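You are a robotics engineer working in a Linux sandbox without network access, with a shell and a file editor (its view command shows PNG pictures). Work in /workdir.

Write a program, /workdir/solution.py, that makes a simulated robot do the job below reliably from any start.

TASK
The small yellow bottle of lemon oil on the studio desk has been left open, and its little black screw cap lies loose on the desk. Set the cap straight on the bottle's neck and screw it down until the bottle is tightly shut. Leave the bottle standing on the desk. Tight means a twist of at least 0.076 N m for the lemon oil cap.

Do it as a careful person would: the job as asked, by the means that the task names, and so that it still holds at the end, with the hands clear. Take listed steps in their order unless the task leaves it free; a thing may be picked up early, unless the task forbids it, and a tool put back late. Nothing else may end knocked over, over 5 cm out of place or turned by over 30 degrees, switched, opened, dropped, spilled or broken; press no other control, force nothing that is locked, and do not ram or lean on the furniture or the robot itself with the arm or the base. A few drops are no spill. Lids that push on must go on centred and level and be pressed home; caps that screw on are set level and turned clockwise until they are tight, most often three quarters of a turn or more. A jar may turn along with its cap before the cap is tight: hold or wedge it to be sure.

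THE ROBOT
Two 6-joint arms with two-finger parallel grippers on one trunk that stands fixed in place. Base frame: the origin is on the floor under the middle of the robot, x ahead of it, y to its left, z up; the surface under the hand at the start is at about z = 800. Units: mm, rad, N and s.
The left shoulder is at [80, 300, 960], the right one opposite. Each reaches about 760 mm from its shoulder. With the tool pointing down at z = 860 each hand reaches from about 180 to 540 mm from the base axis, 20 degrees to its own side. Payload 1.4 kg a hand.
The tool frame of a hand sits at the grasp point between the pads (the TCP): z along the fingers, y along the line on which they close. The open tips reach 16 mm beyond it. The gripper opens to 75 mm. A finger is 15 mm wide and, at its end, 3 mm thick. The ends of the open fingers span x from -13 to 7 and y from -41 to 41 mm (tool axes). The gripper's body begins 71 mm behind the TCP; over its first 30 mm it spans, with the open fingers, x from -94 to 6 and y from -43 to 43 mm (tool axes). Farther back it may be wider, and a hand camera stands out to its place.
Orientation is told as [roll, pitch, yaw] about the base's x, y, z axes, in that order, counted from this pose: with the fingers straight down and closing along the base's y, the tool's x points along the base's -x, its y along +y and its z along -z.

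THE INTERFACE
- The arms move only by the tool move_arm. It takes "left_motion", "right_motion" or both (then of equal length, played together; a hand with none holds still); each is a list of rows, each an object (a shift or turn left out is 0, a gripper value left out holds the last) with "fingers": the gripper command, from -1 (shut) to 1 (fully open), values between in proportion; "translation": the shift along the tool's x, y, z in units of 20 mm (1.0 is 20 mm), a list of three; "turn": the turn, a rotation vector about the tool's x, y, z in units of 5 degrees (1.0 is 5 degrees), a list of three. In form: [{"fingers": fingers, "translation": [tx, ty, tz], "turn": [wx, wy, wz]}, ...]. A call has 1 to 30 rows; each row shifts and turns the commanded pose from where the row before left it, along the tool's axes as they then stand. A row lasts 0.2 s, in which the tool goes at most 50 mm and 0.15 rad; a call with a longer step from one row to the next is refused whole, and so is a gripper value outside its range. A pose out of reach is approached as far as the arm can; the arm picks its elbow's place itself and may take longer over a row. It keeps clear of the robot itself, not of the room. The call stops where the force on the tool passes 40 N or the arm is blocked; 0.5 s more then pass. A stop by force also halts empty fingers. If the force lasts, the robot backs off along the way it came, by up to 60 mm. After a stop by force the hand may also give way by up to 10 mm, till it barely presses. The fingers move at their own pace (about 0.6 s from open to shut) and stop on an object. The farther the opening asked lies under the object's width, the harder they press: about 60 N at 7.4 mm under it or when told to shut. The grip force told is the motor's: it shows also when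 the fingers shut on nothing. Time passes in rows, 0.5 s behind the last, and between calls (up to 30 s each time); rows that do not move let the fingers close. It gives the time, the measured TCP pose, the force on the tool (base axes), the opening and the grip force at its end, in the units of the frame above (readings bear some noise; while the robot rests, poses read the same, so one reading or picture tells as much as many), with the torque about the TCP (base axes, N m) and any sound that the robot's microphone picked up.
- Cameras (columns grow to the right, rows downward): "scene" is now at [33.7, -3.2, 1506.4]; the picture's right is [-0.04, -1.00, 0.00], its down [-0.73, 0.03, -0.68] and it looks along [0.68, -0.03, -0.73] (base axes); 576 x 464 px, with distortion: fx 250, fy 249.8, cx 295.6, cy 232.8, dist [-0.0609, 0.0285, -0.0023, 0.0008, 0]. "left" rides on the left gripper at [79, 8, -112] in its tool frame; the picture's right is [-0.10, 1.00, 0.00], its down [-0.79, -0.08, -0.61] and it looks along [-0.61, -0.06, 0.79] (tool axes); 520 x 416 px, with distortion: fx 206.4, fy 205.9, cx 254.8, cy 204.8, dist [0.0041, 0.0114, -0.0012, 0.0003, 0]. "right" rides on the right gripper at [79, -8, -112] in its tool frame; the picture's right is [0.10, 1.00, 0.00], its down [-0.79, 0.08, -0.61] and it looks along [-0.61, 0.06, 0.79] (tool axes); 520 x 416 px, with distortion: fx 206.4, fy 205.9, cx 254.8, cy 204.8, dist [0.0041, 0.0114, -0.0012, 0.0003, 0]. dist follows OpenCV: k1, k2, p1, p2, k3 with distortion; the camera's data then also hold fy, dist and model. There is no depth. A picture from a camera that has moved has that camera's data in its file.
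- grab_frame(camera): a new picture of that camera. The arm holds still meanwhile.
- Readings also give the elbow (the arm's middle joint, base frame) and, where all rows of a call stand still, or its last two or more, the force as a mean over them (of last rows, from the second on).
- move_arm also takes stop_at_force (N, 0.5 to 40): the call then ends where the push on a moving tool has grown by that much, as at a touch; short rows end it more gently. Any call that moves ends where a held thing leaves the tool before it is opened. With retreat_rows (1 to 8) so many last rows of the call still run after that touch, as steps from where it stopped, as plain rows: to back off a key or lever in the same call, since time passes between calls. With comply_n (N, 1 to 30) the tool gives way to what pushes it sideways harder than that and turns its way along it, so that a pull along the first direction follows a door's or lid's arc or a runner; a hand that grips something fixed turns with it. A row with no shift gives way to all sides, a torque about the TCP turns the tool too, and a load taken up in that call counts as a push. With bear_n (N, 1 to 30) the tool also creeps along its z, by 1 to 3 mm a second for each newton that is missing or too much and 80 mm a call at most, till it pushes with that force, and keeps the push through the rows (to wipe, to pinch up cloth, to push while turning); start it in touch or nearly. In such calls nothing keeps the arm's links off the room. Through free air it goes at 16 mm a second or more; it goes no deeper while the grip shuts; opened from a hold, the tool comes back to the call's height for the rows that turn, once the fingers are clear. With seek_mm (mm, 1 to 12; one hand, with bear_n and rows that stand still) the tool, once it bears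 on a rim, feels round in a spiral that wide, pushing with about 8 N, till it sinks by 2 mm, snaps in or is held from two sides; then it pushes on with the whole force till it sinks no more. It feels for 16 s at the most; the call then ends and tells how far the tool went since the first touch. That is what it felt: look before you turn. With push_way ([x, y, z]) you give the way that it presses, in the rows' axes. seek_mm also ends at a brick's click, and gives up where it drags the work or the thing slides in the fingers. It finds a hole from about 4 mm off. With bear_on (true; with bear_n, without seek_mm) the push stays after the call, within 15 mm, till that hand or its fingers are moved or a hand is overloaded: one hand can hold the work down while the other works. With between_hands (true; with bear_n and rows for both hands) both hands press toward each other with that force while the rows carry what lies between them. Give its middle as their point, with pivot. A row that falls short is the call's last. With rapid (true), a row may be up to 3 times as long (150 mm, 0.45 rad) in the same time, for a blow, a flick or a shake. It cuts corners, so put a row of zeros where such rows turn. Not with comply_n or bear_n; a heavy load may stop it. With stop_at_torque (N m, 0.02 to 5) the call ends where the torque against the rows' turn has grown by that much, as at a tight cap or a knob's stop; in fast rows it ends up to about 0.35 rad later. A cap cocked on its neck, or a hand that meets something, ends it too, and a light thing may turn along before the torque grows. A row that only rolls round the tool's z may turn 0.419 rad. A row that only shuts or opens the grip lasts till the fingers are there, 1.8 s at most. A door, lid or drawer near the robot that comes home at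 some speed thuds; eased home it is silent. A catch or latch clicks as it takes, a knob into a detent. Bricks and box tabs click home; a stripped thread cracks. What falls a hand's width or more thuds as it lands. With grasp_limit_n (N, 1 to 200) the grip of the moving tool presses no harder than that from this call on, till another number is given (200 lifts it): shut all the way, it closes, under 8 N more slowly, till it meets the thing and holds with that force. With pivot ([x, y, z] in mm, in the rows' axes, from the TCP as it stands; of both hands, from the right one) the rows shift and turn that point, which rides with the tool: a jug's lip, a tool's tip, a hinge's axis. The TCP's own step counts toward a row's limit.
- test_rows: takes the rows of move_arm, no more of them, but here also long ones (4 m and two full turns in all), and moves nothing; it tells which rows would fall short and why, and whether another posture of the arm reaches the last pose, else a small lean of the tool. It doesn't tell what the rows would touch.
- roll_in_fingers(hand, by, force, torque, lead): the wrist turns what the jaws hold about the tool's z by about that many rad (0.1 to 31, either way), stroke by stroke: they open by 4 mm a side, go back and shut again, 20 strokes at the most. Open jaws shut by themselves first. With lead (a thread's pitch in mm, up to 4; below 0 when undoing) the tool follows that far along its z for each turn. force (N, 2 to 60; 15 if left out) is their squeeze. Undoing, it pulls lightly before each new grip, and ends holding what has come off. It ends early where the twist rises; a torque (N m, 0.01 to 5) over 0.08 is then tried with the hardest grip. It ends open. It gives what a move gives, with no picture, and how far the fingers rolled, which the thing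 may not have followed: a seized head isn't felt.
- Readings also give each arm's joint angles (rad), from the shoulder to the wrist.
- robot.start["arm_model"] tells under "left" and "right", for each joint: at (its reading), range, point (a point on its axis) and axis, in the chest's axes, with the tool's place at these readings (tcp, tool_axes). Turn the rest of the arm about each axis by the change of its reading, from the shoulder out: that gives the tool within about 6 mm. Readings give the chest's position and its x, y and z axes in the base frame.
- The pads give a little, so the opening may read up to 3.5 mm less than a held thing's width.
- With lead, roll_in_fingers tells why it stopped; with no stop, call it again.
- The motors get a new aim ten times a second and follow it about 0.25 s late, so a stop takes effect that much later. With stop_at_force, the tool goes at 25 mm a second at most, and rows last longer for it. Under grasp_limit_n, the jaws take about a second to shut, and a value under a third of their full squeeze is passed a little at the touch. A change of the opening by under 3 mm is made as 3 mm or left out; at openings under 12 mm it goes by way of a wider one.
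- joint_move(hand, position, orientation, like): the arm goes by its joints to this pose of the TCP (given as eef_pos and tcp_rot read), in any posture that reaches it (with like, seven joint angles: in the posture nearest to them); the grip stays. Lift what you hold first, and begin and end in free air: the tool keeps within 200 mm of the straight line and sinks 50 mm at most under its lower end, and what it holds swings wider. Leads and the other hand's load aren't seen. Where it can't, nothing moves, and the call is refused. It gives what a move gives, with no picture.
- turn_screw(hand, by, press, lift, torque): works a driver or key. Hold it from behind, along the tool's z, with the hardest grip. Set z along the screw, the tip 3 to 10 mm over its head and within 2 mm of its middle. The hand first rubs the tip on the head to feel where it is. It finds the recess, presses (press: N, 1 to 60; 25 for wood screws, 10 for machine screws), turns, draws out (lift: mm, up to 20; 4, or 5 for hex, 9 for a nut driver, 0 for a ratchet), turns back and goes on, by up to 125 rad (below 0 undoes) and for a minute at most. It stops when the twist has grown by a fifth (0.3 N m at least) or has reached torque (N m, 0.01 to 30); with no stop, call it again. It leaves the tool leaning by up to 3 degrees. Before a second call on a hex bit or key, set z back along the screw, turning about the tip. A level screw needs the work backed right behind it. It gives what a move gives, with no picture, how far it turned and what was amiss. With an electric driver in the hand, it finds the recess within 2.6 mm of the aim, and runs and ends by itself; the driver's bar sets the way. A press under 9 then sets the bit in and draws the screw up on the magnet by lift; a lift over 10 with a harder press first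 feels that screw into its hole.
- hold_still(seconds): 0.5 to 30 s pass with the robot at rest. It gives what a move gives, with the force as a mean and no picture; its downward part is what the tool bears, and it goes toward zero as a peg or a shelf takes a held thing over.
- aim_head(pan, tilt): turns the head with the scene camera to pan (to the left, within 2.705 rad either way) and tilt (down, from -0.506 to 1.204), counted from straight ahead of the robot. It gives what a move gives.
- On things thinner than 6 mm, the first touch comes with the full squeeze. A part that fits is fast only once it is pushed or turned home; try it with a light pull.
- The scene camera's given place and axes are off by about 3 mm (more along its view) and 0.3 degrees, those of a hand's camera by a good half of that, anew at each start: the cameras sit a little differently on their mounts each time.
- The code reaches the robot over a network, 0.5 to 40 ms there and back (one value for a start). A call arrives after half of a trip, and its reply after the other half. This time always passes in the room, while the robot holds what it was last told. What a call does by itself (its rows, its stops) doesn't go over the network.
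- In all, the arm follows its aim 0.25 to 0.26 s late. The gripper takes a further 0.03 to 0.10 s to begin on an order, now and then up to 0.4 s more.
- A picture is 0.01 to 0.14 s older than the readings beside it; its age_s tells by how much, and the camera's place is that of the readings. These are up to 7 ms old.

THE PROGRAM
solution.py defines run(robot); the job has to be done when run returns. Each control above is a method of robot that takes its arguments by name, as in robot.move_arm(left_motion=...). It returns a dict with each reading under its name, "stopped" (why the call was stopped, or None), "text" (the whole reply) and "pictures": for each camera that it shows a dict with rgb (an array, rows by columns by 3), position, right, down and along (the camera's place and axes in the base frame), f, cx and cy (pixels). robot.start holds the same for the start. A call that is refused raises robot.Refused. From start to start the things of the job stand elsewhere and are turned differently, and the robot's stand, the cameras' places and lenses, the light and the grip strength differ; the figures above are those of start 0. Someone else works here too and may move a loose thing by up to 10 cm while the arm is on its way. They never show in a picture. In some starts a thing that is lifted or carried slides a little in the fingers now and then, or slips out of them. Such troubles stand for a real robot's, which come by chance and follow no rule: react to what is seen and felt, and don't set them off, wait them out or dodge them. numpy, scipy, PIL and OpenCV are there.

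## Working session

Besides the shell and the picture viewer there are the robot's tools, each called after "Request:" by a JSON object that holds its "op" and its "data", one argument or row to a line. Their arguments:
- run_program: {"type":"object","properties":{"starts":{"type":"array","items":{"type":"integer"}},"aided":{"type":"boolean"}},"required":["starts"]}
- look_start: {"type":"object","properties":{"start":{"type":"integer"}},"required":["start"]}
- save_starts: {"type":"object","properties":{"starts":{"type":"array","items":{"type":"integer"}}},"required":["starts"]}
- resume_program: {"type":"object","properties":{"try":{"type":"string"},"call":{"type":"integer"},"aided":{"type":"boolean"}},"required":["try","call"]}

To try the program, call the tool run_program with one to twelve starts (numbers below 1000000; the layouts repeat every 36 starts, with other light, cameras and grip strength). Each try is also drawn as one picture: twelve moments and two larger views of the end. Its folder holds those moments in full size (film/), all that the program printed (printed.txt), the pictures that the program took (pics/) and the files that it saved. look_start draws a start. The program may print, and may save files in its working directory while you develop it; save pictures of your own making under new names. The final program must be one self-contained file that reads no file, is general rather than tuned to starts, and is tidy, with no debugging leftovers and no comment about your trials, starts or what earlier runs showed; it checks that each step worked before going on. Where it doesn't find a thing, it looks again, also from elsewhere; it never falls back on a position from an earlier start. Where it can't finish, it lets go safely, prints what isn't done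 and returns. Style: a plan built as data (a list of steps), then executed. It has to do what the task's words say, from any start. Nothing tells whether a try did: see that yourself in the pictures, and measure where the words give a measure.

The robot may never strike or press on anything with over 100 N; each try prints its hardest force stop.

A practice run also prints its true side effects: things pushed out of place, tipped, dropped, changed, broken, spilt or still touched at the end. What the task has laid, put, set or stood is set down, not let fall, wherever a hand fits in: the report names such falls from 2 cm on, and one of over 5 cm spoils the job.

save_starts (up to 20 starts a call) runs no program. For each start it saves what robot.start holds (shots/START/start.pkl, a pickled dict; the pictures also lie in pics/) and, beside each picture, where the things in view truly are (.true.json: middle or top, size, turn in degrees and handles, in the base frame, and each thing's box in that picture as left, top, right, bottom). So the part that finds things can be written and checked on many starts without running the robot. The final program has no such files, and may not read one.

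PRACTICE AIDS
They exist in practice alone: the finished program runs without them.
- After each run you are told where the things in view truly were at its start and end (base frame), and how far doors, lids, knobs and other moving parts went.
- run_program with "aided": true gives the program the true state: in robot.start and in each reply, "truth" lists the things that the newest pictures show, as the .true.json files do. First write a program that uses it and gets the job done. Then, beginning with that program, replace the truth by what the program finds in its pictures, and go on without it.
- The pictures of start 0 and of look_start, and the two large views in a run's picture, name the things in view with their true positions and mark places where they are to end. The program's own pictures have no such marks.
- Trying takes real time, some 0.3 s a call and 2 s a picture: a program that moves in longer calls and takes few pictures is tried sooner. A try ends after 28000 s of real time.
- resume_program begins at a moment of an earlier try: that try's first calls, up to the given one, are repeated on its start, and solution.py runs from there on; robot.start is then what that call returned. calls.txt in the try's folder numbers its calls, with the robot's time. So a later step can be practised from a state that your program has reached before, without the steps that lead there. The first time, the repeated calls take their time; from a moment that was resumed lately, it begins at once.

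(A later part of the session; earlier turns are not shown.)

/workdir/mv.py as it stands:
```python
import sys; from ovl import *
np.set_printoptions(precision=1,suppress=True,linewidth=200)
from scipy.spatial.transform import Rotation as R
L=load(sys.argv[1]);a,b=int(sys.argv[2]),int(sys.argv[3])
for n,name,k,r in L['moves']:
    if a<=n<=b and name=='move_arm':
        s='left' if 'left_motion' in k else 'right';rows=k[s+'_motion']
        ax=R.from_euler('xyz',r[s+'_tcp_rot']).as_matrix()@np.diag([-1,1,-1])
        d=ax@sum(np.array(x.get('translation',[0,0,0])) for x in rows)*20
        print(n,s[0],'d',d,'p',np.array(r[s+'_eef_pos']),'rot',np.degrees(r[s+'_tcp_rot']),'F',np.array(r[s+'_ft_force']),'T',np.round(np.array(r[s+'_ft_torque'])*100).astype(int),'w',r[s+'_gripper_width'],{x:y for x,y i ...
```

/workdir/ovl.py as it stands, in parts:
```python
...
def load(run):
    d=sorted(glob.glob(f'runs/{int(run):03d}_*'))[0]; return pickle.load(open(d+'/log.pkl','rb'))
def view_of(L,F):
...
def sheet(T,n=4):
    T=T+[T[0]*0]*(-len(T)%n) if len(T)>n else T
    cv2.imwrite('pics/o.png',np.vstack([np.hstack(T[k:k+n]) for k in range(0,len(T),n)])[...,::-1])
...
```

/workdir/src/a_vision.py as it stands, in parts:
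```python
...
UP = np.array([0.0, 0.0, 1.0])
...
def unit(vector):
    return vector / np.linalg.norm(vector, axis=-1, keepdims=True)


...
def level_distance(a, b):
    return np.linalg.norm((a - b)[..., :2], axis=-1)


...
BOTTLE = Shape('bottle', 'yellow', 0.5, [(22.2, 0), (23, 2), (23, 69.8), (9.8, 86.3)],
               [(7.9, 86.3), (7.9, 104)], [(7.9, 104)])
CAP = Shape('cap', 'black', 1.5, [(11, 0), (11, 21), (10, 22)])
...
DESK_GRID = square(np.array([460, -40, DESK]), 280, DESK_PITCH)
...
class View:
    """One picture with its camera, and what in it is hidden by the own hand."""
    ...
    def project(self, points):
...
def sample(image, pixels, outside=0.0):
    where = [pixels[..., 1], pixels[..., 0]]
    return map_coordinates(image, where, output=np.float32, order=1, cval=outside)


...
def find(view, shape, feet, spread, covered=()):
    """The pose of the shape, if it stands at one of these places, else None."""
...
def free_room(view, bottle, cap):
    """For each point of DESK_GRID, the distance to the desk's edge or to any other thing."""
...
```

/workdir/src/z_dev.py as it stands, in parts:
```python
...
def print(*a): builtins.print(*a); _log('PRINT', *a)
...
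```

```bash
cd /workdir; ls runs | tail -5; for s in 0 21 27 5; do d=runs/025_start$s; echo "#### $s"; grep -vE "aim_cap|fit[0-9]+ cap" $d/log.txt | cut -c1-150 | grep -E "PRINT|!|grip|lower|stroke|see_capped|Error|==|scene" | head -48; done
```

```text
024_start13
025_start0
025_start21
025_start27
025_start5
#### 0
== look over the desk @ 0
 pic0 @8 scene b[445, -210, 852] t0 y68 c[530, -10, 811] t0 y-90
== stand the bottle within upright reach @ 8
  grip @22-23 right [ 458.  -210.2  841.1] w42.1 lev[0. 0.]
   ! right hand out of reach, approached as far as the arm can: row 5 (row 5: the arm would meet the other arm; short by 4.0 mm and 0.0 rad)
   ! right hand out of reach, approached as far as the arm can: row 1 (row 1: the arm would meet the other arm; short by 4.0 mm and 0.0 rad)
   ! right hand out of reach, approached as far as the arm can: row 1 (row 1: the arm would meet the other arm; short by 4.0 mm and 0.0 rad)
   ! right hand out of reach, approached as far as the arm can: row 1 (row 1: the arm would meet the other arm; short by 4.0 mm and 0.0 rad)
  lower @34-39 [421.5 191.7 858.2] F[-2.7 -4.9 -0.5]
 pic3 @46 scene b[414, 177, 852] t0 y107 c[530, -10, 811] t0 y-90
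== stand the cap within upright reach @ 46
  grip @77-78 left [530.6 -13.2 827.1] w21.1 lev[0. 0.]
  lower @84-95 [414.6  73.4 825.8] F[-2.8  1.4  1.6]
== pick the cap up @ 97
  grip @109-110 left [415.   73.3 822.6] w21.1 lev[1.2 0.4]
== set the cap on the neck @ 110
== run the cap down @ 169
  see_capped_bottle @172-174 90.50
  grip @182-183 left [413.9 175.3 905.4] w20.7 lev[1.5 1.6]
  stroke @169-192 0.046 Tz -2 -8 -6 -1 -3 -7 -7 -4 5 3 1 8 5 1 2 0 -2 *0 *11 *6 *9 *7 *12 *9 *7 4
  see_capped_bottle @195-197 89.56
  grip @215-216 left [415.1 174.8 906.7] w21.1 lev[1.4 1.6]
  stroke @192-225 0.064 Tz 6 2 1 7 3 -2 -3 -3 1 1 3 2 -2 -1 2 1 0 *5 *8 *9 *13 *6 *10 *7 *4 4
  see_capped_bottle @228-230 88.68
  grip @243-244 left [416.  174.4 906.1] w21.1 lev[1.4 1.6]
  stroke @225-253 0.019 Tz -3 -3 0 3 5 2 6 7 -1 -4 -1 -3 -2 0 7 -2 2 *5 *6 *10 *6 *4 *7 *6 *4 6
== tighten the cap @ 253
  see_capped_bottle @256-258 87.72
  grip @273-274 left [415.5 176.5 906.2] w20.7 lev[1.4 1.5]
  stroke @253-291 0.126 Tz 1 4 1 2 1 -5 -3 3 -2 *-5 *3 *3 *6 *6 *5 *6 *8 *8 *10 *7 *10 *23 *23 *23 *-1 4
== withdraw @ 291
  see_capped_bottle @292-294 87.53
 pic34 @299 scene b[414, 181, 852] t0 y98 c[414, 181, 897] t0 y94
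 pic35 @301 scene b[414, 181, 852] t0 y98 c[414, 181, 897] t0 y94
 pic36 @303 scene b[414, 181, 852] t0 y98 c[414, 181, 897] t0 y94
PRINT The bottle is tightly shut.
#### 21
== look over the desk @ 0
 pic0 @8 scene b[565, 72, 852] t0 y75 c[480, 90, 811] t0 y-90
== stand the bottle within upright reach @ 8
  grip @23-24 right [575.4  74.1 834.7] w43.0 lev[0. 0.]
PRINT Could not stand the bottle within upright reach: the right arm does not get to its place.
  lower @28-33 [571.2  71.2 837.4] F[ 2.7  0.6 -4.3]
   ! right hand out of reach, approached as far as the arm can: row 1 (row 1: the arm can't take that pose from this posture; short by 0.0 mm and 0.05
== look over the desk @ 34
 pic3 @39 scene b[560, 66, 852] t0 y75 c[480, 90, 811] t0 y-90
== stand the bottle within upright reach @ 39
  grip @64-65 right [570.1  65.1 834.8] w43.4 lev[0. 0.]
  lower @73-81 [459.6 230.6 837.2] F[-4.3 -5.4  0.1]
 pic6 @88 scene b[452, 230, 852] t0 y91 c[480, 90, 811] t0 y-90
== stand the cap within upright reach @ 88
  grip @102-103 left [482.6  92.1 818.9] w21.1 lev[0. 0.]
  lower @108-119 [429.5 114.6 818.2] F[0.6 0.3 3.9]
== pick the cap up @ 121
  grip @136-137 left [429.2 113.5 818.5] w21.1 lev[0.3 3.3]
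== set the cap on the neck @ 137
PRINT Could not set the cap on the neck: the cap does not sit well in the fingers.
== look over the desk @ 150
 pic16 @155 scene b[452, 230, 852] t0 y91 c[291, 255, 952] t0 y-73
== stand the bottle within upright reach @ 155
== stand the cap within upright reach @ 155
== pick the cap up @ 155
== set the cap on the neck @ 155
PRINT Could not set the cap on the neck: the cap does not sit well in the fingers.
== look over the desk @ 168
 pic20 @173 scene b[452, 230, 852] t0 y91 c[292, 256, 953] t1 y-73
== stand the bottle within upright reach @ 173
== stand the cap within upright reach @ 173
== pick the cap up @ 173
== set the cap on the neck @ 173
PRINT Could not set the cap on the neck: the cap does not sit well in the fingers.
PRINT Not done.
#### 27
== look over the desk @ 0
 pic0 @8 scene b[487, -179, 852] t0 y-30 c[530, -10, 811] t0 y-90
== stand the bottle within upright reach @ 8
  grip @26-27 right [ 491.  -176.1  843.6] w43.5 lev[0. 0.]
   ! right hand out of reach, approached as far as the arm can: row 1 (row 1: the arm would meet the other arm; short by 3.0 mm and 0.0 rad)
   ! right hand out of reach, approached as far as the arm can: row 1 (row 1: the arm would meet the other arm; short by 4.0 mm and 0.0 rad)
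   ! right hand out of reach, approached as far as the arm can: row 1 (row 1: the arm would meet the other arm; short by 4.0 mm and 0.0 rad)
   ! right hand out of reach, approached as far as the arm can: row 1 (row 1: the arm would meet the other arm; short by 4.0 mm and 0.0 rad)
  lower @39-44 [417.1 197.3 858.1] F[-5.6 -7.8 -1.6]
 pic3 @51 scene b[419, 178, 852] t0 y8 c[530, -10, 811] t0 y-90
== stand the cap within upright reach @ 51
  grip @71-72 left [529.3 -11.  817. ] w21.0 lev[0. 0.]
  lower @79-89 [412.3  71.8 815.7] F[-1.7  0.4  1.4]
== pick the cap up @ 91
  grip @110-111 left [414.4  68.9 823.8] w21.0 lev[-1.   0.3]
== set the cap on the neck @ 111
== run the cap down @ 186
  see_capped_bottle @189-191 89.99
  grip @209-210 left [422.1 183.1 905.7] w20.8 lev[-1.1  0.6]
  stroke @186-219 0.015 Tz 9 4 6 7 2 6 -1 2 -5 -4 -6 1 1 3 2 2 0 *0 *1 *5 *10 *10 *7 *3 *5 3
  see_capped_bottle @222-224 89.48
  grip @242-243 left [423.9 184.7 905.3] w21.0 lev[-1.   0.6]
  stroke @219-252 0.032 Tz 6 4 4 2 5 2 1 -5 -5 6 -4 0 0 -1 2 -2 -3 *-3 *9 *7 *8 *10 *7 *8 *10 6
  see_capped_bottle @255-257 88.96
  grip @265-266 left [423.9 186.1 904.3] w21.0 lev[-1.   0.7]
  stroke @252-275 0.049 Tz *7 *8 *10 6 4 -5 -4 -1 3 5 5 3 1 5 -3 0 2 *2 *7 *11 *5 *10 *8 *9 *3 6
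== tighten the cap @ 275
  see_capped_bottle @279-281 88.10
  grip @289-290 left [424.  187.7 904.5] w21.0 lev[-0.9  0.6]
  stroke @275-308 0.143 Tz 5 10 6 7 3 1 1 1 *-1 *8 *12 *10 *7 *1 *10 *10 *12 *9 *13 *17 *15 *21 *29 *23 *8 4
== withdraw @ 308
  see_capped_bottle @309-311 88.07
 pic39 @316 scene b[416, 187, 852] t0 y-8 c[416, 187, 897] t0 y88
 pic40 @318 scene b[416, 187, 852] t0 y-8 c[416, 187, 897] t0 y88
 pic41 @320 scene b[416, 187, 852] t0 y-8 c[416, 187, 897] t0 y88
PRINT Could not withdraw: the cap is not to be seen.
== look over the desk @ 334
 pic44 @336 scene b[416, 187, 852] t0 y-8 c[416, 187, 897] t0 y88
 pic45 @338 scene b[416, 187, 852] t0 y-8 c[416, 187, 897] t0 y88
 pic46 @340 scene b[416, 187, 852] t0 y-8 c[416, 187, 897] t0 y88
== stand the bottle within upright reach @ 346
== stand the cap within upright reach @ 346
== pick the cap up @ 346
PRINT Could not pick the cap up: the cap is not where it was.
== look over the desk @ 356
 pic50 @361 scene b[416, 187, 852] t0 y-8 c[416, 187, 897] t0 y88
 pic51 @363 scene b[416, 187, 852] t0 y-8 c[416, 187, 897] t0 y88
 pic52 @365 scene b[416, 187, 852] t0 y-8 c[416, 187, 897] t0 y88
#### 5
== look over the desk @ 0
 pic0 @8 scene b[401, -48, 852] t0 y168 c[480, 40, 811] t0 y-90
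== stand the bottle within upright reach @ 8
  grip @25-26 right [410.8 -44.2 837.1] w42.7 lev[0. 0.]
  lower @30-35 [349.7  21.2 853.1] F[ 0.2  0.8 -4.2]
 pic3 @42 scene b[354, 26, 852] t0 y176 c[480, 40, 811] t0 y-90
== stand the cap within upright reach @ 42
  grip @74-75 left [486.6  30.9 828.5] w21.3 lev[0. 0.]
  lower @79-90 [414.7  88.  827.8] F[ 0.5 -1.   4.5]
== pick the cap up @ 92
  grip @110-111 left [412.5  88.2 822.9] w21.3 lev[ 4.1 -0.9]
== set the cap on the neck @ 111
== run the cap down @ 214
  see_capped_bottle @217-219 88.66
  grip @225-226 left [351.1  11.2 912.9] w20.8 lev[ 4.5 -0.9]
  stroke @214-235 0.003 Tz 0 1 1 -5 -3 1 -1 -5 -5 -5 5 4 11 10 2 -3 3 *1 *8 *5 *5 *4 *7 *7 *2 7
  see_capped_bottle @239-241 87.62
  grip @253-254 left [349.9   8.5 913.4] w20.8 lev[ 4.5 -1. ]
  stroke @235-263 0.036 Tz -8 -3 2 1 3 2 4 8 6 4 -4 1 0 -4 -2 1 2 *2 *7 *10 *8 *7 *9 *8 *4 -3
  see_capped_bottle @268-270 86.88
  grip @288-289 left [347.    5.7 912.6] w21.1 lev[ 4.5 -1. ]
  stroke @263-298 0.025 Tz 8 2 5 -1 6 -3 -1 -1 -1 -6 -5 4 1 0 -4 2 -2 *6 *6 *7 *5 *3 *13 *10 *7 1
== tighten the cap @ 298
  see_capped_bottle @301-303 85.96
  grip @318-319 left [349.6   2.6 913.5] w21.1 lev[ 4.6 -0.9]
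  stroke @298-339 0.124 Tz 1 -3 -4 1 -1 -4 *0 *-1 *2 *3 *6 *3 *7 *3 *3 *10 *9 *8 *14 *15 *17 *20 *16 *19 *2 6
== withdraw @ 339
PRINT Could not withdraw: the capped bottle is not where it was.
== look over the desk @ 344
   ! left hand out of reach, approached as far as the arm can: row 2 (row 2: joint 4 at its end (1 is at the shoulder); short by 17.0 mm and 0.0 rad)
 pic48 @349 scene b[328, 49, 852] t0 y157 c[328, 49, 897] t0 y56
== stand the bottle within upright reach @ 349
== stand the cap within upright reach @ 349
== pick the cap up @ 349
== set the cap on the neck @ 349
== run the cap down @ 358
  see_capped_bottle @360-362 86.16
  grip @368-369 left [323.5  31.  912.1] w20.8 lev[ 4.5 -0.6]
  stroke @358-378 0.075 Tz -3 3 -3 -5 -9 -6 -3 -3 -5 -4 0 7 1 6 6 4 4 *14 *13 *11 *11 *13 *10 *11 *8 5
  see_capped_bottle @381-383 86.54
  grip @389-390 left [322.3  22.3 912.4] w20.8 lev[ 4.4 -0.7]
  stroke @378-399 0.058 Tz *11 *13 *10 *11 *8 5 9 -6 -1 -5 2 7 4 5 7 1 4 *6 *12 *7 *7 *17 *10 *12 *8 8
  see_capped_bottle @402-404 86.04
  grip @412-413 left [320.8  15.1 911.7] w20.8 lev[ 4.4 -1. ]
  stroke @399-422 0.057 Tz *10 *12 *8 8 9 -8 -6 -2 6 9 6 4 8 4 -1 1 0 *3 *12 *11 *14 *12 *12 *13 *10 2
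== tighten the cap @ 422
  see_capped_bottle @425-427 85.86
  grip @439-440 left [319.   12.1 911.4] w21.1 lev[ 4.3 -1.3]
```

```bash
cd /workdir; sed -i "s|d=sorted(glob.glob(f'runs/{int(run):03d}_\*'))\[0\]|n,*s=str(run).split('.'); d=sorted(glob.glob(f'runs/{int(n):03d}_start'+(s[0] if s else '*')))[0]|" ovl.py; cat > room.py <<'E'
import sys; from ovl import *
T=[]
for a in sys.argv[1:]:
    L=load(a);p=L['pics'][0][1];v=View(p)
    b=find(v,BOTTLE,DESK_GRID,(10,.5,.2));c=find(v,CAP,DESK_GRID,(10,.5,.2));r=free_room(v,b,c)
    n=int(np.sqrt(len(DESK_GRID)));uv=v.project(DESK_GRID)
    im=np.stack([sample(ch,uv) for ch in cv2.split(v.rgb)],-1).reshape(n,n,3).astype(np.uint8)
    k=lambda m:cv2.resize(np.ascontiguousarray(m.swapaxes(0,1)[::-1,::-1]),(400,400),interpolation=cv2.INTER_LINEAR)
    im=k(im)
    for m,col in ((r>32,(0,255,0)),(level_distance(DESK_GRID,np.array([60,300,0]))<425,(0,200,255))):
        cs,_=cv2.findContours(k(m.reshape(n,n).astype(np.uint8)),cv2.RETR_LIST,cv2.CHAIN_APPROX_NONE);cv2.drawContours(im,cs,-1,col,1)
    T+=[cv2.resize(p['rgb'],(400,400)),im]
sheet(T,4)
E
python room.py 25.0 25.21 25.27 25.5; python mv.py 25.5 317 344 | cut -c1-150; grep -A8 "== withdraw" runs/025_start5/log.txt | head -12; grep pic runs/025_start5/log.txt | tail -32 | cut -c1-90
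```

```text
317 l d [ 1.2  0.  -0.5] p [349.8   3.1 913.5] rot [-4.2 -2.  52.4] F [-0.3 -1.2 -0.9] T [ 2 -2  1] w 48.1 
318 l d [ 0.  -0.8 -0.2] p [349.6   2.6 913.6] rot [-4.2 -2.  52.4] F [ 1.4 -2.   0.8] T [ 4  2 -1] w 48.1 
319 l d [0. 0. 0.] p [349.6   2.6 913.5] rot [-4.2 -2.3 52.3] F [ 1.8  0.  -0.3] T [-3  4 -4] w 21.1 {'grasp_limit_n': 60}
320 l d [0. 0. 0.] p [352.2  -3.  910.5] rot [-7.5  0.2 52.3] F [ 0.1  2.1 23.5] T [73 52  0] w 21.3 {'bear_n': 25}
321 l d [-1.2  2.9  0.1] p [353.6  -4.7 910. ] rot [-5.5 -0.4 49.5] F [-2.7  5.4 19.8] T [ 7 26 -1] w 21.3 {'bear_n': 25}
322 l d [-1.7  3.8  0.1] p [353.6  -5.8 909.9] rot [-5.1 -2.1 44.9] F [-0.8  3.5 22. ] T [ 2 37  2] w 21.3 {'bear_n': 25}
323 l d [-1.7  4.3  0. ] p [354.1  -5.6 909.7] rot [-4.8 -2.7 41.1] F [-2.5  5.2 20.3] T [-3 45  3] w 21.3 {'bear_n': 25}
324 l d [-2.   4.2  0. ] p [354.5  -5.1 909.4] rot [-4.5 -3.  37.7] F [-1.   4.4 20.2] T [-11  39   6] w 21.3 {'bear_n': 25}
325 l d [-2.2  4.   0. ] p [354.6  -4.  909.4] rot [-4.3 -3.3 34.1] F [-0.9  2.5 20.7] T [-8 45  3] w 21.3 {'bear_n': 25}
326 l d [-2.3  3.5  0. ] p [354.8  -3.1 909. ] rot [-4.2 -3.6 30.3] F [-0.8  1.9 20.4] T [-6 44  7] w 21.3 {'bear_n': 25}
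327 l d [-2.4  3.   0. ] p [355.   -2.6 908.9] rot [-3.7 -3.9 26.2] F [ 0.1  3.  22.9] T [-17  44   3] w 21.3 {'bear_n': 25}
328 l d [-2.5  2.8  0. ] p [354.1  -1.6 907.9] rot [-3.4 -4.1 22.8] F [ 0.3  3.1 22.2] T [-14  45   3] w 21.3 {'bear_n': 25}
329 l d [-2.1  2.2  0. ] p [353.7  -1.4 907.3] rot [-2.6 -4.3 19. ] F [-0.4  3.3 23.5] T [-21  30  10] w 21.3 {'bear_n': 25}
330 l d [-1.9  2.1 -0. ] p [353.2  -0.5 906.9] rot [-2.5 -4.5 14.8] F [ 0.   2.3 24.1] T [-18  36   9] w 21.3 {'bear_n': 25}
331 l d [-1.7  1.6 -0. ] p [352.9  -0.2 906.9] rot [-2.6 -4.9 11.6] F [ 3.3 -0.9 25.8] T [-16  46   8] w 21.3 {'bear_n': 25}
332 l d [-1.6  1.5  0. ] p [352.7   0.  906.7] rot [-1.8 -4.7  7.7] F [ 0.3  0.9 23.8] T [-32  29  14] w 21.3 {'bear_n': 25}
333 l d [-1.5  1.4  0. ] p [352.2   0.  906.8] rot [-1.4 -5.1  3.8] F [ 1.2  0.9 25.2] T [-27  35  15] w 21.3 {'bear_n': 25}
334 l d [-1.2  1.4  0. ] p [352.4   0.5 906.6] rot [-1.1 -5.   0.1] F [ 1.3  1.8 25.3] T [-29  32  17] w 21.3 {'bear_n': 25}
335 l d [-1.3  1.1  0. ] p [352.7   0.7 906.5] rot [-1.  -5.  -3.7] F [ 4.5 -2.3 26.7] T [-27  40  20] w 21.3 {'bear_n': 25}
336 l d [-1.5  1.  -0. ] p [351.9  -0.1 906.6] rot [-0.7 -5.2 -7.5] F [ 1.   0.1 25. ] T [-30  32  16] w 21.3 {'bear_n': 25}
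337 l d [-1.1  1.4  0. ] p [352.2  -0.2 906.1] rot [ -0.4  -5.  -11.5] F [ 0.3  0.3 26.3] T [-37  26  19] w 21.3 {'bear_n': 25}
338 l d [0. 0. 0.] p [333.   19.2 910.5] rot [  8.2   2.8 -13.5] F [0.5 1.2 7.2] T [-30  -6   2] w 21.1 {'bear_n': 1}
339 l d [0. 0. 0.] p [328.7  29.6 895.3] rot [ 11.4   5.5 -13.5] F [-1.9  1.8  0.8] T [-7  0  6] w 48.1 
340 l d [ 0.1 -0.1 12. ] p [326.4  31.9 904.1] rot [ 11.9   6.2 -13.6] F [-4.2  4.4 -1.4] T [-3  1  6] w 48.1 
341 l d [0. 0. 0.] p [326.4  31.8 904.1] rot [ 11.9   6.2 -13.6] F [-3.7  5.1 -1.2] T [-8  2  5] w 48.1 
343 l d [0. 0. 0.] p [326.5  32.  904.1] rot [ 11.9   6.2 -13.6] F [-2.5  3.6 -0.9] T [-6  4  2] w 75.1 
344 r d [0. 0. 0.] p [ 274.5 -248.7  944.8] rot [-0.2  0.  12.8] F [0.7 0.6 0.3] T [ 1 -4  0] w 74.8 
== withdraw @ 339
 pic47 @342 left b[328, 49, 852] t0 y157 c[328, 49, 897] t0 y56
    fit85 bottle [350.5   3.3 804.9] ax[0.  0.1] q0.20
    fit86 cap [350.5   3.4 892. ] ax[0.  0.1] q0.17
PRINT Could not withdraw: the capped bottle is not where it was.
== look over the desk @ 344
   ! left hand out of reach, approached as far as the arm can: row 2 (row 2: joint 4 at its end (1 is at the shoulder); short by 17.0 mm and 0.0 rad)
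 pic48 @349 scene b[328, 49, 852] t0 y157 c[328, 49, 897] t0 y56
    fit87 bottle [330.2  56.  800. ] ax[-0.1 -0. ] q0.82
 pic8 @99 left b[354, 26, 852] t0 y176 c[410, 96, 811] t0 y-88
 pic9 @106 left b[354, 26, 852] t0 y176 c[410, 96, 811] t0 y-88
 pic10 @116 left b[354, 26, 852] t0 y176 c[373, 54, 938] t0 y-21
 pic11 @122 left b[354, 26, 852] t0 y176 c[362, 40, 934] t1 y-20
 pic43 @219 left b[354, 27, 852] t0 y177 c[354, 27, 900] t0 y-16
 pic44 @241 left b[352, 24, 852] t0 y177 c[352, 24, 899] t0 y-88
 pic45 @270 left b[352, 21, 852] t0 y175 c[352, 21, 898] t0 y-162
 pic46 @303 left b[353, 19, 852] t0 y171 c[353, 19, 897] t0 y124
 pic47 @342 left b[328, 49, 852] t0 y157 c[328, 49, 897] t0 y56
 pic48 @349 scene b[328, 49, 852] t0 y157 c[328, 49, 897] t0 y56
== pick the cap up @ 349
 pic49 @354 left b[328, 49, 852] t0 y157 c[328, 49, 897] t0 y56
 pic50 @358 left b[328, 49, 852] t0 y157 c[328, 49, 897] t0 y56
 pic51 @362 left b[328, 49, 852] t0 y157 c[328, 49, 897] t0 y56
 pic52 @383 left b[326, 39, 852] t0 y84 c[326, 39, 897] t0 y-18
 pic53 @404 left b[324, 31, 852] t0 y10 c[324, 31, 897] t0 y-93
 pic54 @427 left b[321, 28, 852] t0 y-64 c[321, 28, 897] t0 y-167
 pic55 @468 left b[322, 63, 852] t0 y-140 c[322, 63, 897] t0 y117
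 pic56 @475 scene b[322, 63, 852] t0 y-140 c[322, 63, 897] t0 y117
== pick the cap up @ 475
 pic57 @481 left b[322, 63, 852] t0 y-140 c[322, 63, 897] t0 y117
 pic58 @484 left b[322, 63, 852] t0 y-140 c[322, 63, 897] t0 y117
 pic59 @488 left b[322, 63, 852] t0 y-140 c[322, 63, 897] t0 y117
 pic60 @510 left b[322, 52, 852] t0 y145 c[322, 52, 897] t0 y43
 pic61 @537 left b[322, 44, 852] t0 y70 c[322, 44, 897] t0 y-32
 pic62 @563 left b[322, 38, 852] t0 y-5 c[322, 38, 897] t0 y-107
 pic63 @603 left b[269, 298, 23] t90 y-28
 pic64 @610 scene b[269, 298, 23] t90 y-28
 pic65 @612 scene b[269, 298, 23] t90 y-28
 pic66 @614 scene b[269, 298, 23] t90 y-28
 pic67 @617 left b[269, 298, 23] t90 y-28
 pic68 @629 right
```

View /workdir/pics/o.png

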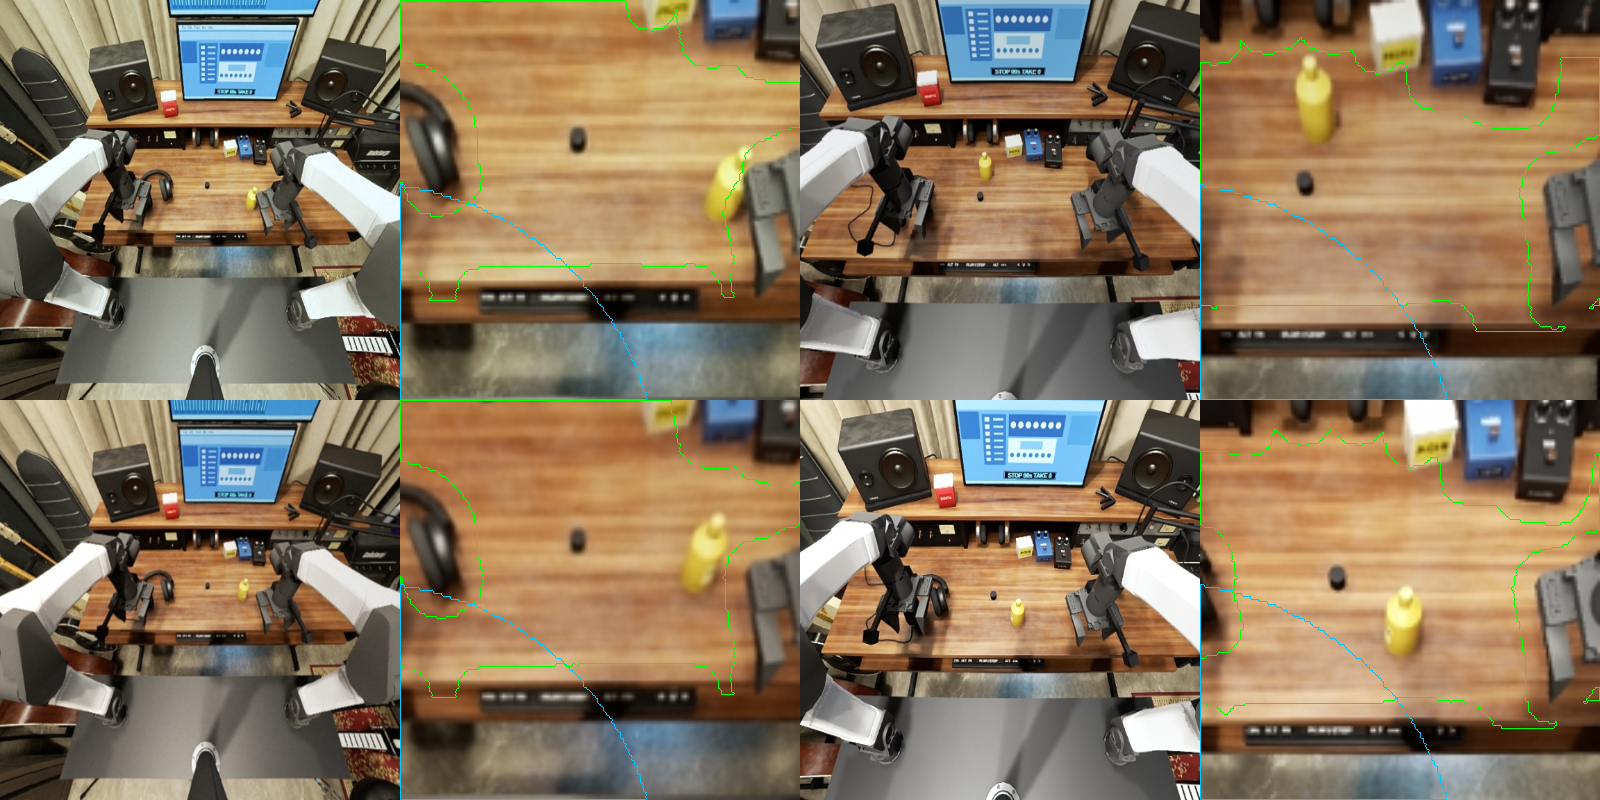

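```bash
cd /workdir; cat > pr.py <<'E'
import sys; from ovl import *
np.set_printoptions(precision=1,suppress=True,linewidth=200)
from scipy.spatial.transform import Rotation as R
L=load(sys.argv[1]);a,b=int(sys.argv[2]),int(sys.argv[3]);p0=None;cum=np.zeros(3);cr=np.zeros(3)
for n,name,k,r in L['moves']:
    if a<=n<=b and name=='move_arm' and 'left_motion' in k:
        rows=k['left_motion'];ax=R.from_euler('xyz',r['left_tcp_rot']).as_matrix()@np.diag([-1,1,-1]);p=np.array(r['left_eef_pos'])
        if p0 is None: p0=p;z0=ax[:,2];u=unit((p-[60,300,0])*[1,1,0]);M=np.array([u,np.cross(UP,u),UP]);q0=np.array(r['left_joint angles']) if 'left_joint angles' in r else None;ax0=ax
        cum+=M@ax@sum(np.array(x.get('translation',[0,0,0.])) for x in rows)*20
        cr+=M@ax@(sum(np.array(x.get('turn',[0,0,0.])) for x in rows)*[5,5,0])
        print(n,'cum',cum,'cumtilt',cr[:2],'| d',M@(p-p0),'tilt',np.degrees(M@np.cross(z0,ax[:,2]))[:2],'F',M@r['left_ft_force'],'T',np.round(M@r['left_ft_torque']*100).astype(int),k.get('bear_n',''))
E
python pr.py 24 363 381; echo; python pr.py 25.0 274 291; echo; python pr.py 25.27 290 308;echo; python pr.py 25.5 319 339
```

```text
363 cum [0. 0. 0.] cumtilt [0. 0.] | d [0. 0. 0.] tilt [0. 0.] F [-0.1 -0.3  1.3] T [ 1 -8  0] 
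364 cum [0. 0. 0.] cumtilt [0. 0.] | d [-1.5 -1.3 -2.8] tilt [-1.2 -2.2] F [-1.2  1.2 23.4] T [30 89 -2] 25
365 cum [ 0.8  0.6 -0. ] cumtilt [1.2 2.1] | d [ 0.3 -1.5 -3.4] tilt [-1.2 -0.8] F [-5.3  1.7 21.2] T [30 49  9] 25
366 cum [ 0.7  1.4 -0. ] cumtilt [2.4 2.7] | d [ 0.4 -2.  -3.5] tilt [-0.8 -0.4] F [-6.2  3.1 20.7] T [-15  30   3] 25
367 cum [ 0.6  2.4 -0. ] cumtilt [3.2 3. ] | d [ 0.4 -2.1 -3.7] tilt [-0.7 -0.3] F [-6.3  2.4 22. ] T [-24  18   1] 25
368 cum [ 0.4  3.4 -0. ] cumtilt [3.9 3.2] | d [ 0.4 -2.1 -3.8] tilt [-0.6 -0.2] F [-4.5  2.3 21.7] T [-20  27   5] 25
369 cum [0.3 4.5 0. ] cumtilt [4.5 3.3] | d [ 0.4 -2.4 -3.8] tilt [-0.4 -0.2] F [-4.6  2.  23.7] T [-27  36   3] 25
370 cum [0.1 5.7 0. ] cumtilt [4.8 3.4] | d [ 0.4 -2.2 -4. ] tilt [-0.3 -0.3] F [-4.6  1.7 22.9] T [-24  36   4] 25
371 cum [-0.   6.8  0. ] cumtilt [5.1 3.6] | d [ 0.6 -2.2 -4.2] tilt [-0.2  0.1] F [-5.3  2.6 23.8] T [-34  15   6] 25
372 cum [-0.2  7.9  0. ] cumtilt [5.3 3.5] | d [ 0.4 -2.5 -4.2] tilt [-0.1 -0.2] F [-3.8  1.9 25.4] T [-41  50   7] 25
373 cum [-0.4  9.2  0. ] cumtilt [5.3 3.6] | d [ 0.7 -2.6 -4.4] tilt [-0.2 -0.1] F [-4.3  1.5 23.8] T [-22  35  12] 25
374 cum [-0.6 10.5  0. ] cumtilt [5.5 3.7] | d [ 0.7 -2.6 -4.4] tilt [-0.1 -0. ] F [-1.3  1.7 25.5] T [-28  43  14] 25
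375 cum [-0.9 11.8  0. ] cumtilt [5.6 3.6] | d [ 0.4 -2.5 -4.5] tilt [-0.3 -0.4] F [-1.7  0.5 25. ] T [-13  63  16] 25
376 cum [-1.  13.1  0. ] cumtilt [5.9 3.9] | d [ 0.6 -2.5 -4.6] tilt [-0.2  0. ] F [-4.2 -0.2 24.2] T [-30  21  12] 25
377 cum [-1.2 14.4  0. ] cumtilt [6.  3.8] | d [ 0.6 -2.2 -4.6] tilt [-0.2 -0.2] F [-1.  -0.7 26.2] T [-10  52  21] 25
378 cum [-1.4 15.5  0. ] cumtilt [6.2 3.9] | d [ 0.5 -2.4 -4.6] tilt [-0.1 -0.1] F [-2.1 -0.1 25.7] T [-24  54  16] 25
379 cum [-1.6 16.7  0. ] cumtilt [6.3 3.9] | d [ 0.3 -2.7 -4.7] tilt [-0.  0.] F [-2.5 -0.9 24.3] T [-24  37  20] 25
380 cum [-1.6 16.7  0. ] cumtilt [6.3 3.9] | d [ 2.3 -3.  -1.8] tilt [1.4 1.4] F [-7.2 -1.5  5.6] T [-41 -18   2] 1
381 cum [-1.6 16.7  0. ] cumtilt [6.3 3.9] | d [  1.    7.6 -16.5] tilt [4.8 3.4] F [ 1.  -0.2  2.2] T [-8  7  2] 

274 cum [0. 0. 0.] cumtilt [0. 0.] | d [0. 0. 0.] tilt [0. 0.] F [2.1 0.9 0. ] T [-2  0 -2] 
275 cum [0. 0. 0.] cumtilt [0. 0.] | d [-0.5 -0.7 -3.6] tilt [-1.7 -2.5] F [-2.   2.2 23.8] T [ 0 85 -5] 25
276 cum [ 0.3  0.3 -0. ] cumtilt [1.4 2.3] | d [ 1.2 -1.  -3.9] tilt [-1.8 -0.8] F [-4.3  2.9 21.9] T [-16  26   3] 25
277 cum [-0.3  0.9  0. ] cumtilt [2.9 2.9] | d [ 1.5 -2.3 -3.8] tilt [-0.9 -0.6] F [-5.2  3.3 22.7] T [-26  30   3] 25
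278 cum [-1.   2.1  0. ] cumtilt [3.5 3.3] | d [ 2.1 -2.3 -3.9] tilt [-0.9 -0.4] F [-2.8  1.8 23.2] T [-20  32   6] 25
279 cum [-1.9  3.3  0. ] cumtilt [4.  3.5] | d [ 2.1 -2.3 -4.1] tilt [-0.9 -0.4] F [-5.6  1.5 21.8] T [-30  19   6] 25
280 cum [-2.9  4.5  0. ] cumtilt [4.5 3.8] | d [ 1.8 -2.5 -4.2] tilt [-0.6 -0.6] F [-4.7  2.6 24.5] T [-35  31   5] 25
281 cum [-3.7  5.9  0. ] cumtilt [4.8 4.2] | d [ 2.1 -1.8 -4.3] tilt [-0.6 -0.4] F [-1.7  0.5 24.1] T [-24  39   6] 25
282 cum [-4.7  6.8  0. ] cumtilt [5.  4.5] | d [ 2.4 -1.1 -4.6] tilt [-0.2 -0.5] F [-1.4  2.5 24.4] T [-34  43   8] 25
283 cum [-5.9  7.5  0. ] cumtilt [4.9 4.8] | d [ 2.4 -0.9 -4.7] tilt [-0.3 -0.5] F [-3.8  0.8 23.9] T [-29  35   8] 25
284 cum [-7.1  8.   0. ] cumtilt [4.8 5.2] | d [ 2.6 -0.9 -4.9] tilt [-0.5 -0.3] F [-2.8  1.1 24.6] T [-20  25  10] 25
285 cum [-8.4  8.5  0. ] cumtilt [4.9 5.4] | d [ 2.6 -0.7 -4.9] tilt [-0.5 -0.4] F [-2.3  1.1 24.5] T [-19  35   7] 25
286 cum [-9.6  9.   0. ] cumtilt [5.1 5.6] | d [ 2.5 -0.8 -5. ] tilt [-0.2 -0.5] F [-2.   1.2 24.9] T [-33  35  10] 25
287 cum [-10.9   9.5   0. ] cumtilt [4.9 6. ] | d [ 2.6 -0.5 -5.1] tilt [-0.4 -0.5] F [-3.1 -0.  25. ] T [-18  29  23] 25
288 cum [-12.1   9.8   0.1] cumtilt [5.  6.3] | d [ 2.6 -0.8 -5.1] tilt [-0.3 -0.5] F [-3.8 -1.3 25.7] T [-14  17  23] 25
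289 cum [-13.4  10.3   0.1] cumtilt [5.  6.7] | d [ 1.6 -0.7 -5.9] tilt [-0.3 -0.2] F [ 0.6 -0.4 25.6] T [-18  27  23] 25
290 cum [-13.4  10.3   0.1] cumtilt [5.  6.7] | d [ 4.1 -2.5 -2.1] tilt [1.  1.4] F [-3.4 -0.8  6.6] T [-33 -21  -1] 1
291 cum [-13.4  10.3   0.1] cumtilt [5.  6.7] | d [ -2.9   6.  -14.1] tilt [3.8 4. ] F [-4.3 -0.4  0.9] T [-9 -5  4] 

290 cum [0. 0. 0.] cumtilt [0. 0.] | d [0. 0. 0.] tilt [0. 0.] F [0.6 0.1 2. ] T [ 6 -3  1] 
291 cum [0. 0. 0.] cumtilt [0. 0.] | d [-1.1 -1.1 -2.2] tilt [-1.6 -2.1] F [-0.3  3.  25.2] T [13 72 -1] 25
292 cum [ 0.6  0.5 -0. ] cumtilt [1.5 2. ] | d [ 0.5 -1.3 -2.4] tilt [-1.6 -0.8] F [-6.   2.8 20.9] T [-16  31   8] 25
293 cum [ 0.4  1.2 -0. ] cumtilt [3.1 2.7] | d [ 1.2 -2.5 -2.4] tilt [-0.9 -0.6] F [-5.   2.6 21.8] T [-21  13  12] 25
294 cum [-0.1  2.4  0. ] cumtilt [3.9 3.2] | d [ 1.8 -3.5 -2.1] tilt [-0.3 -0.5] F [-4.6  1.8 23.2] T [-36   9  10] 25
295 cum [-0.9  4.3  0. ] cumtilt [4.2 3.6] | d [ 2.  -3.1 -2.2] tilt [-0.4 -0.3] F [-5.3  2.1 22.7] T [-28  12   7] 25
296 cum [-1.8  5.9  0. ] cumtilt [4.5 3.8] | d [ 1.8 -2.3 -2.1] tilt [-0.3 -0.6] F [-4.   1.7 23.4] T [-31  30   1] 25
297 cum [-2.6  7.1  0. ] cumtilt [4.7 4.3] | d [ 2.5 -1.5 -2.5] tilt [-0.3 -0.3] F [-0.8  3.  26.3] T [-27  17  10] 25
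298 cum [-3.8  7.9  0. ] cumtilt [5.  4.6] | d [ 2.8 -1.5 -2.4] tilt [-0.2 -0.2] F [ 1.2  1.7 24.6] T [-10  15  10] 25
299 cum [-5.1  8.8  0. ] cumtilt [5.1 4.7] | d [ 2.7 -1.7 -2.4] tilt [-0.1 -0.4] F [-3.5  1.9 23.8] T [-15  24  12] 25
300 cum [-6.4  9.7  0. ] cumtilt [5.1 5. ] | d [ 2.9 -1.7 -2.5] tilt [-0.1 -0.4] F [-3.   0.8 24.7] T [-19  24   9] 25
301 cum [-7.8 10.7 -0. ] cumtilt [5.1 5.3] | d [ 2.9 -1.5 -2.5] tilt [-0.3 -0.7] F [-1.3  0.8 25.4] T [-1 45 13] 25
302 cum [-9.2 11.5 -0. ] cumtilt [5.4 5.9] | d [ 3.1 -1.8 -2.5] tilt [-0.2 -0.6] F [-1.7 -0.3 24.5] T [-7 27 17] 25
303 cum [-10.7  12.5   0. ] cumtilt [5.5 6.4] | d [ 3.  -1.7 -2.3] tilt [-0.1 -0.3] F [-0.   0.8 24.6] T [-20  19  15] 25
304 cum [-12.1  13.5   0. ] cumtilt [5.6 6.6] | d [ 2.8 -2.8 -2.8] tilt [-0.1 -0.3] F [-0.5 -0.5 25.7] T [-7 20 21] 25
305 cum [-13.5  14.9  -0. ] cumtilt [5.7 6.8] | d [ 2.1 -2.  -3.1] tilt [-0.3 -0.5] F [-1.  -1.5 24.5] T [ 1 21 29] 25
306 cum [-14.4  16.    0. ] cumtilt [5.9 7.2] | d [ 1.1 -2.7 -3.5] tilt [-0.3  0.1] F [ 2.3 -1.9 26.5] T [-13   6  23] 25
307 cum [-14.4  16.    0. ] cumtilt [5.9 7.2] | d [ 4.2 -3.8  0.3] tilt [1.  2.3] F [-4.7 -0.9  5.1] T [-36 -32   8] 1
308 cum [-14.4  16.    0. ] cumtilt [5.9 7.2] | d [-3.5  5.4 -8.5] tilt [3.8 5.4] F [ 0.9 -1.3  2.5] T [-6 -3  4] 

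319 cum [0. 0. 0.] cumtilt [0. 0.] | d [0. 0. 0.] tilt [0. 0.] F [ 1.3  1.3 -0.3] T [-5  1 -4] 
320 cum [0. 0. 0.] cumtilt [0. 0.] | d [ 5.8 -2.  -3. ] tilt [-2.  -3.6] F [-1.4  1.5 23.5] T [14 89  0] 25
321 cum [-2.9  1.2  0.1] cumtilt [1.9 3.6] | d [ 8.  -2.2 -3.5] tilt [-1.9 -1.6] F [-5.8  1.8 19.8] T [-14  23  -1] 25
322 cum [-6.8  2.6  0.2] cumtilt [3.7 5.1] | d [ 8.8 -3.  -3.6] tilt [-0.7 -1.3] F [-3.1  1.9 22. ] T [-25  27   2] 25
323 cum [-11.1   4.4   0.2] cumtilt [4.2 6.2] | d [ 9.  -2.5 -3.8] tilt [-0.4 -1.1] F [-5.5  1.8 20.3] T [-34  29   3] 25
324 cum [-15.5   5.9   0.3] cumtilt [4.5 7.3] | d [ 8.9 -1.9 -4.1] tilt [-0.4 -1. ] F [-3.8  2.4 20.2] T [-36  19   6] 25
325 cum [-19.9   7.1   0.3] cumtilt [4.7 8.2] | d [ 8.2 -1.  -4.1] tilt [-0.4 -1. ] F [-2.4  1.1 20.7] T [-38  26   3] 25
326 cum [-24.    7.9   0.3] cumtilt [4.9 9.1] | d [ 7.7 -0.3 -4.5] tilt [-0.4 -1.1] F [-1.9  0.8 20.4] T [-36  26   7] 25
327 cum [-27.8   8.3   0.3] cumtilt [ 5.1 10.2] | d [ 7.5  0.2 -4.6] tilt [-0.3 -0.9] F [-2.1  2.2 22.9] T [-43  19   3] 25
328 cum [-31.5   8.4   0.3] cumtilt [ 5.3 11. ] | d [ 6.1  0.3 -5.6] tilt [-0.3 -0.8] F [-2.   2.4 22.2] T [-42  21   3] 25
329 cum [-34.6   8.4   0.4] cumtilt [ 5.4 11.8] | d [ 5.7  0.1 -6.2] tilt [-0.1 -0.3] F [-2.6  2.  23.5] T [-36   6  10] 25
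330 cum [-37.5   8.6   0.4] cumtilt [ 5.3 12.1] | d [ 4.7  0.4 -6.6] tilt [-0.2 -0.6] F [-1.6  1.6 24.1] T [-38  12   9] 25
331 cum [-39.8   8.5   0.3] cumtilt [ 5.3 12.6] | d [ 4.3  0.4 -6.6] tilt [-0.1 -1. ] F [ 2.9  1.7 25.8] T [-44  21   8] 25
332 cum [-42.    8.4   0.4] cumtilt [ 5.2 13.6] | d [ 4.   0.4 -6.8] tilt [-0.2 -0.4] F [-0.4  0.8 23.8] T [-43  -3  14] 25
333 cum [-44.    8.4   0.4] cumtilt [ 5.2 14. ] | d [ 3.7  0.  -6.7] tilt [ 0.1 -0.6] F [ 0.2  1.5 25.2] T [-44   5  15] 25
334 cum [-45.9   8.5   0.4] cumtilt [ 5.  14.5] | d [ 3.5  0.5 -6.9] tilt [-0.  -0.4] F [-0.4  2.2 25.3] T [-43   2  17] 25
335 cum [-47.6   8.3   0.4] cumtilt [ 4.8 14.9] | d [ 3.5  0.9 -7. ] tilt [-0.2 -0.5] F [ 4.8  1.6 26.7] T [-47   9  20] 25
336 cum [-49.4   8.    0.4] cumtilt [ 4.9 15.4] | d [ 3.5 -0.2 -6.9] tilt [-0.2 -0.7] F [ 0.6  0.8 25. ] T [-44   1  16] 25
337 cum [-51.2   8.2   0.4] cumtilt [ 4.9 16. ] | d [ 3.8 -0.1 -7.4] tilt [-0.4 -0.5] F [-0.   0.4 26.3] T [-44  -8  19] 25
338 cum [-51.2   8.2   0.4] cumtilt [ 4.9 16. ] | d [-23.5  -0.3  -3. ] tilt [ 2.6 10.5] F [-0.5  1.2  7.2] T [-17 -26   2] 1
339 cum [-51.2   8.2   0.4] cumtilt [ 4.9 16. ] | d [-33.9   3.9 -18.2] tilt [ 3.9 14.3] F [-2.6 -0.1  0.8] T [-5 -5  6] 
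```

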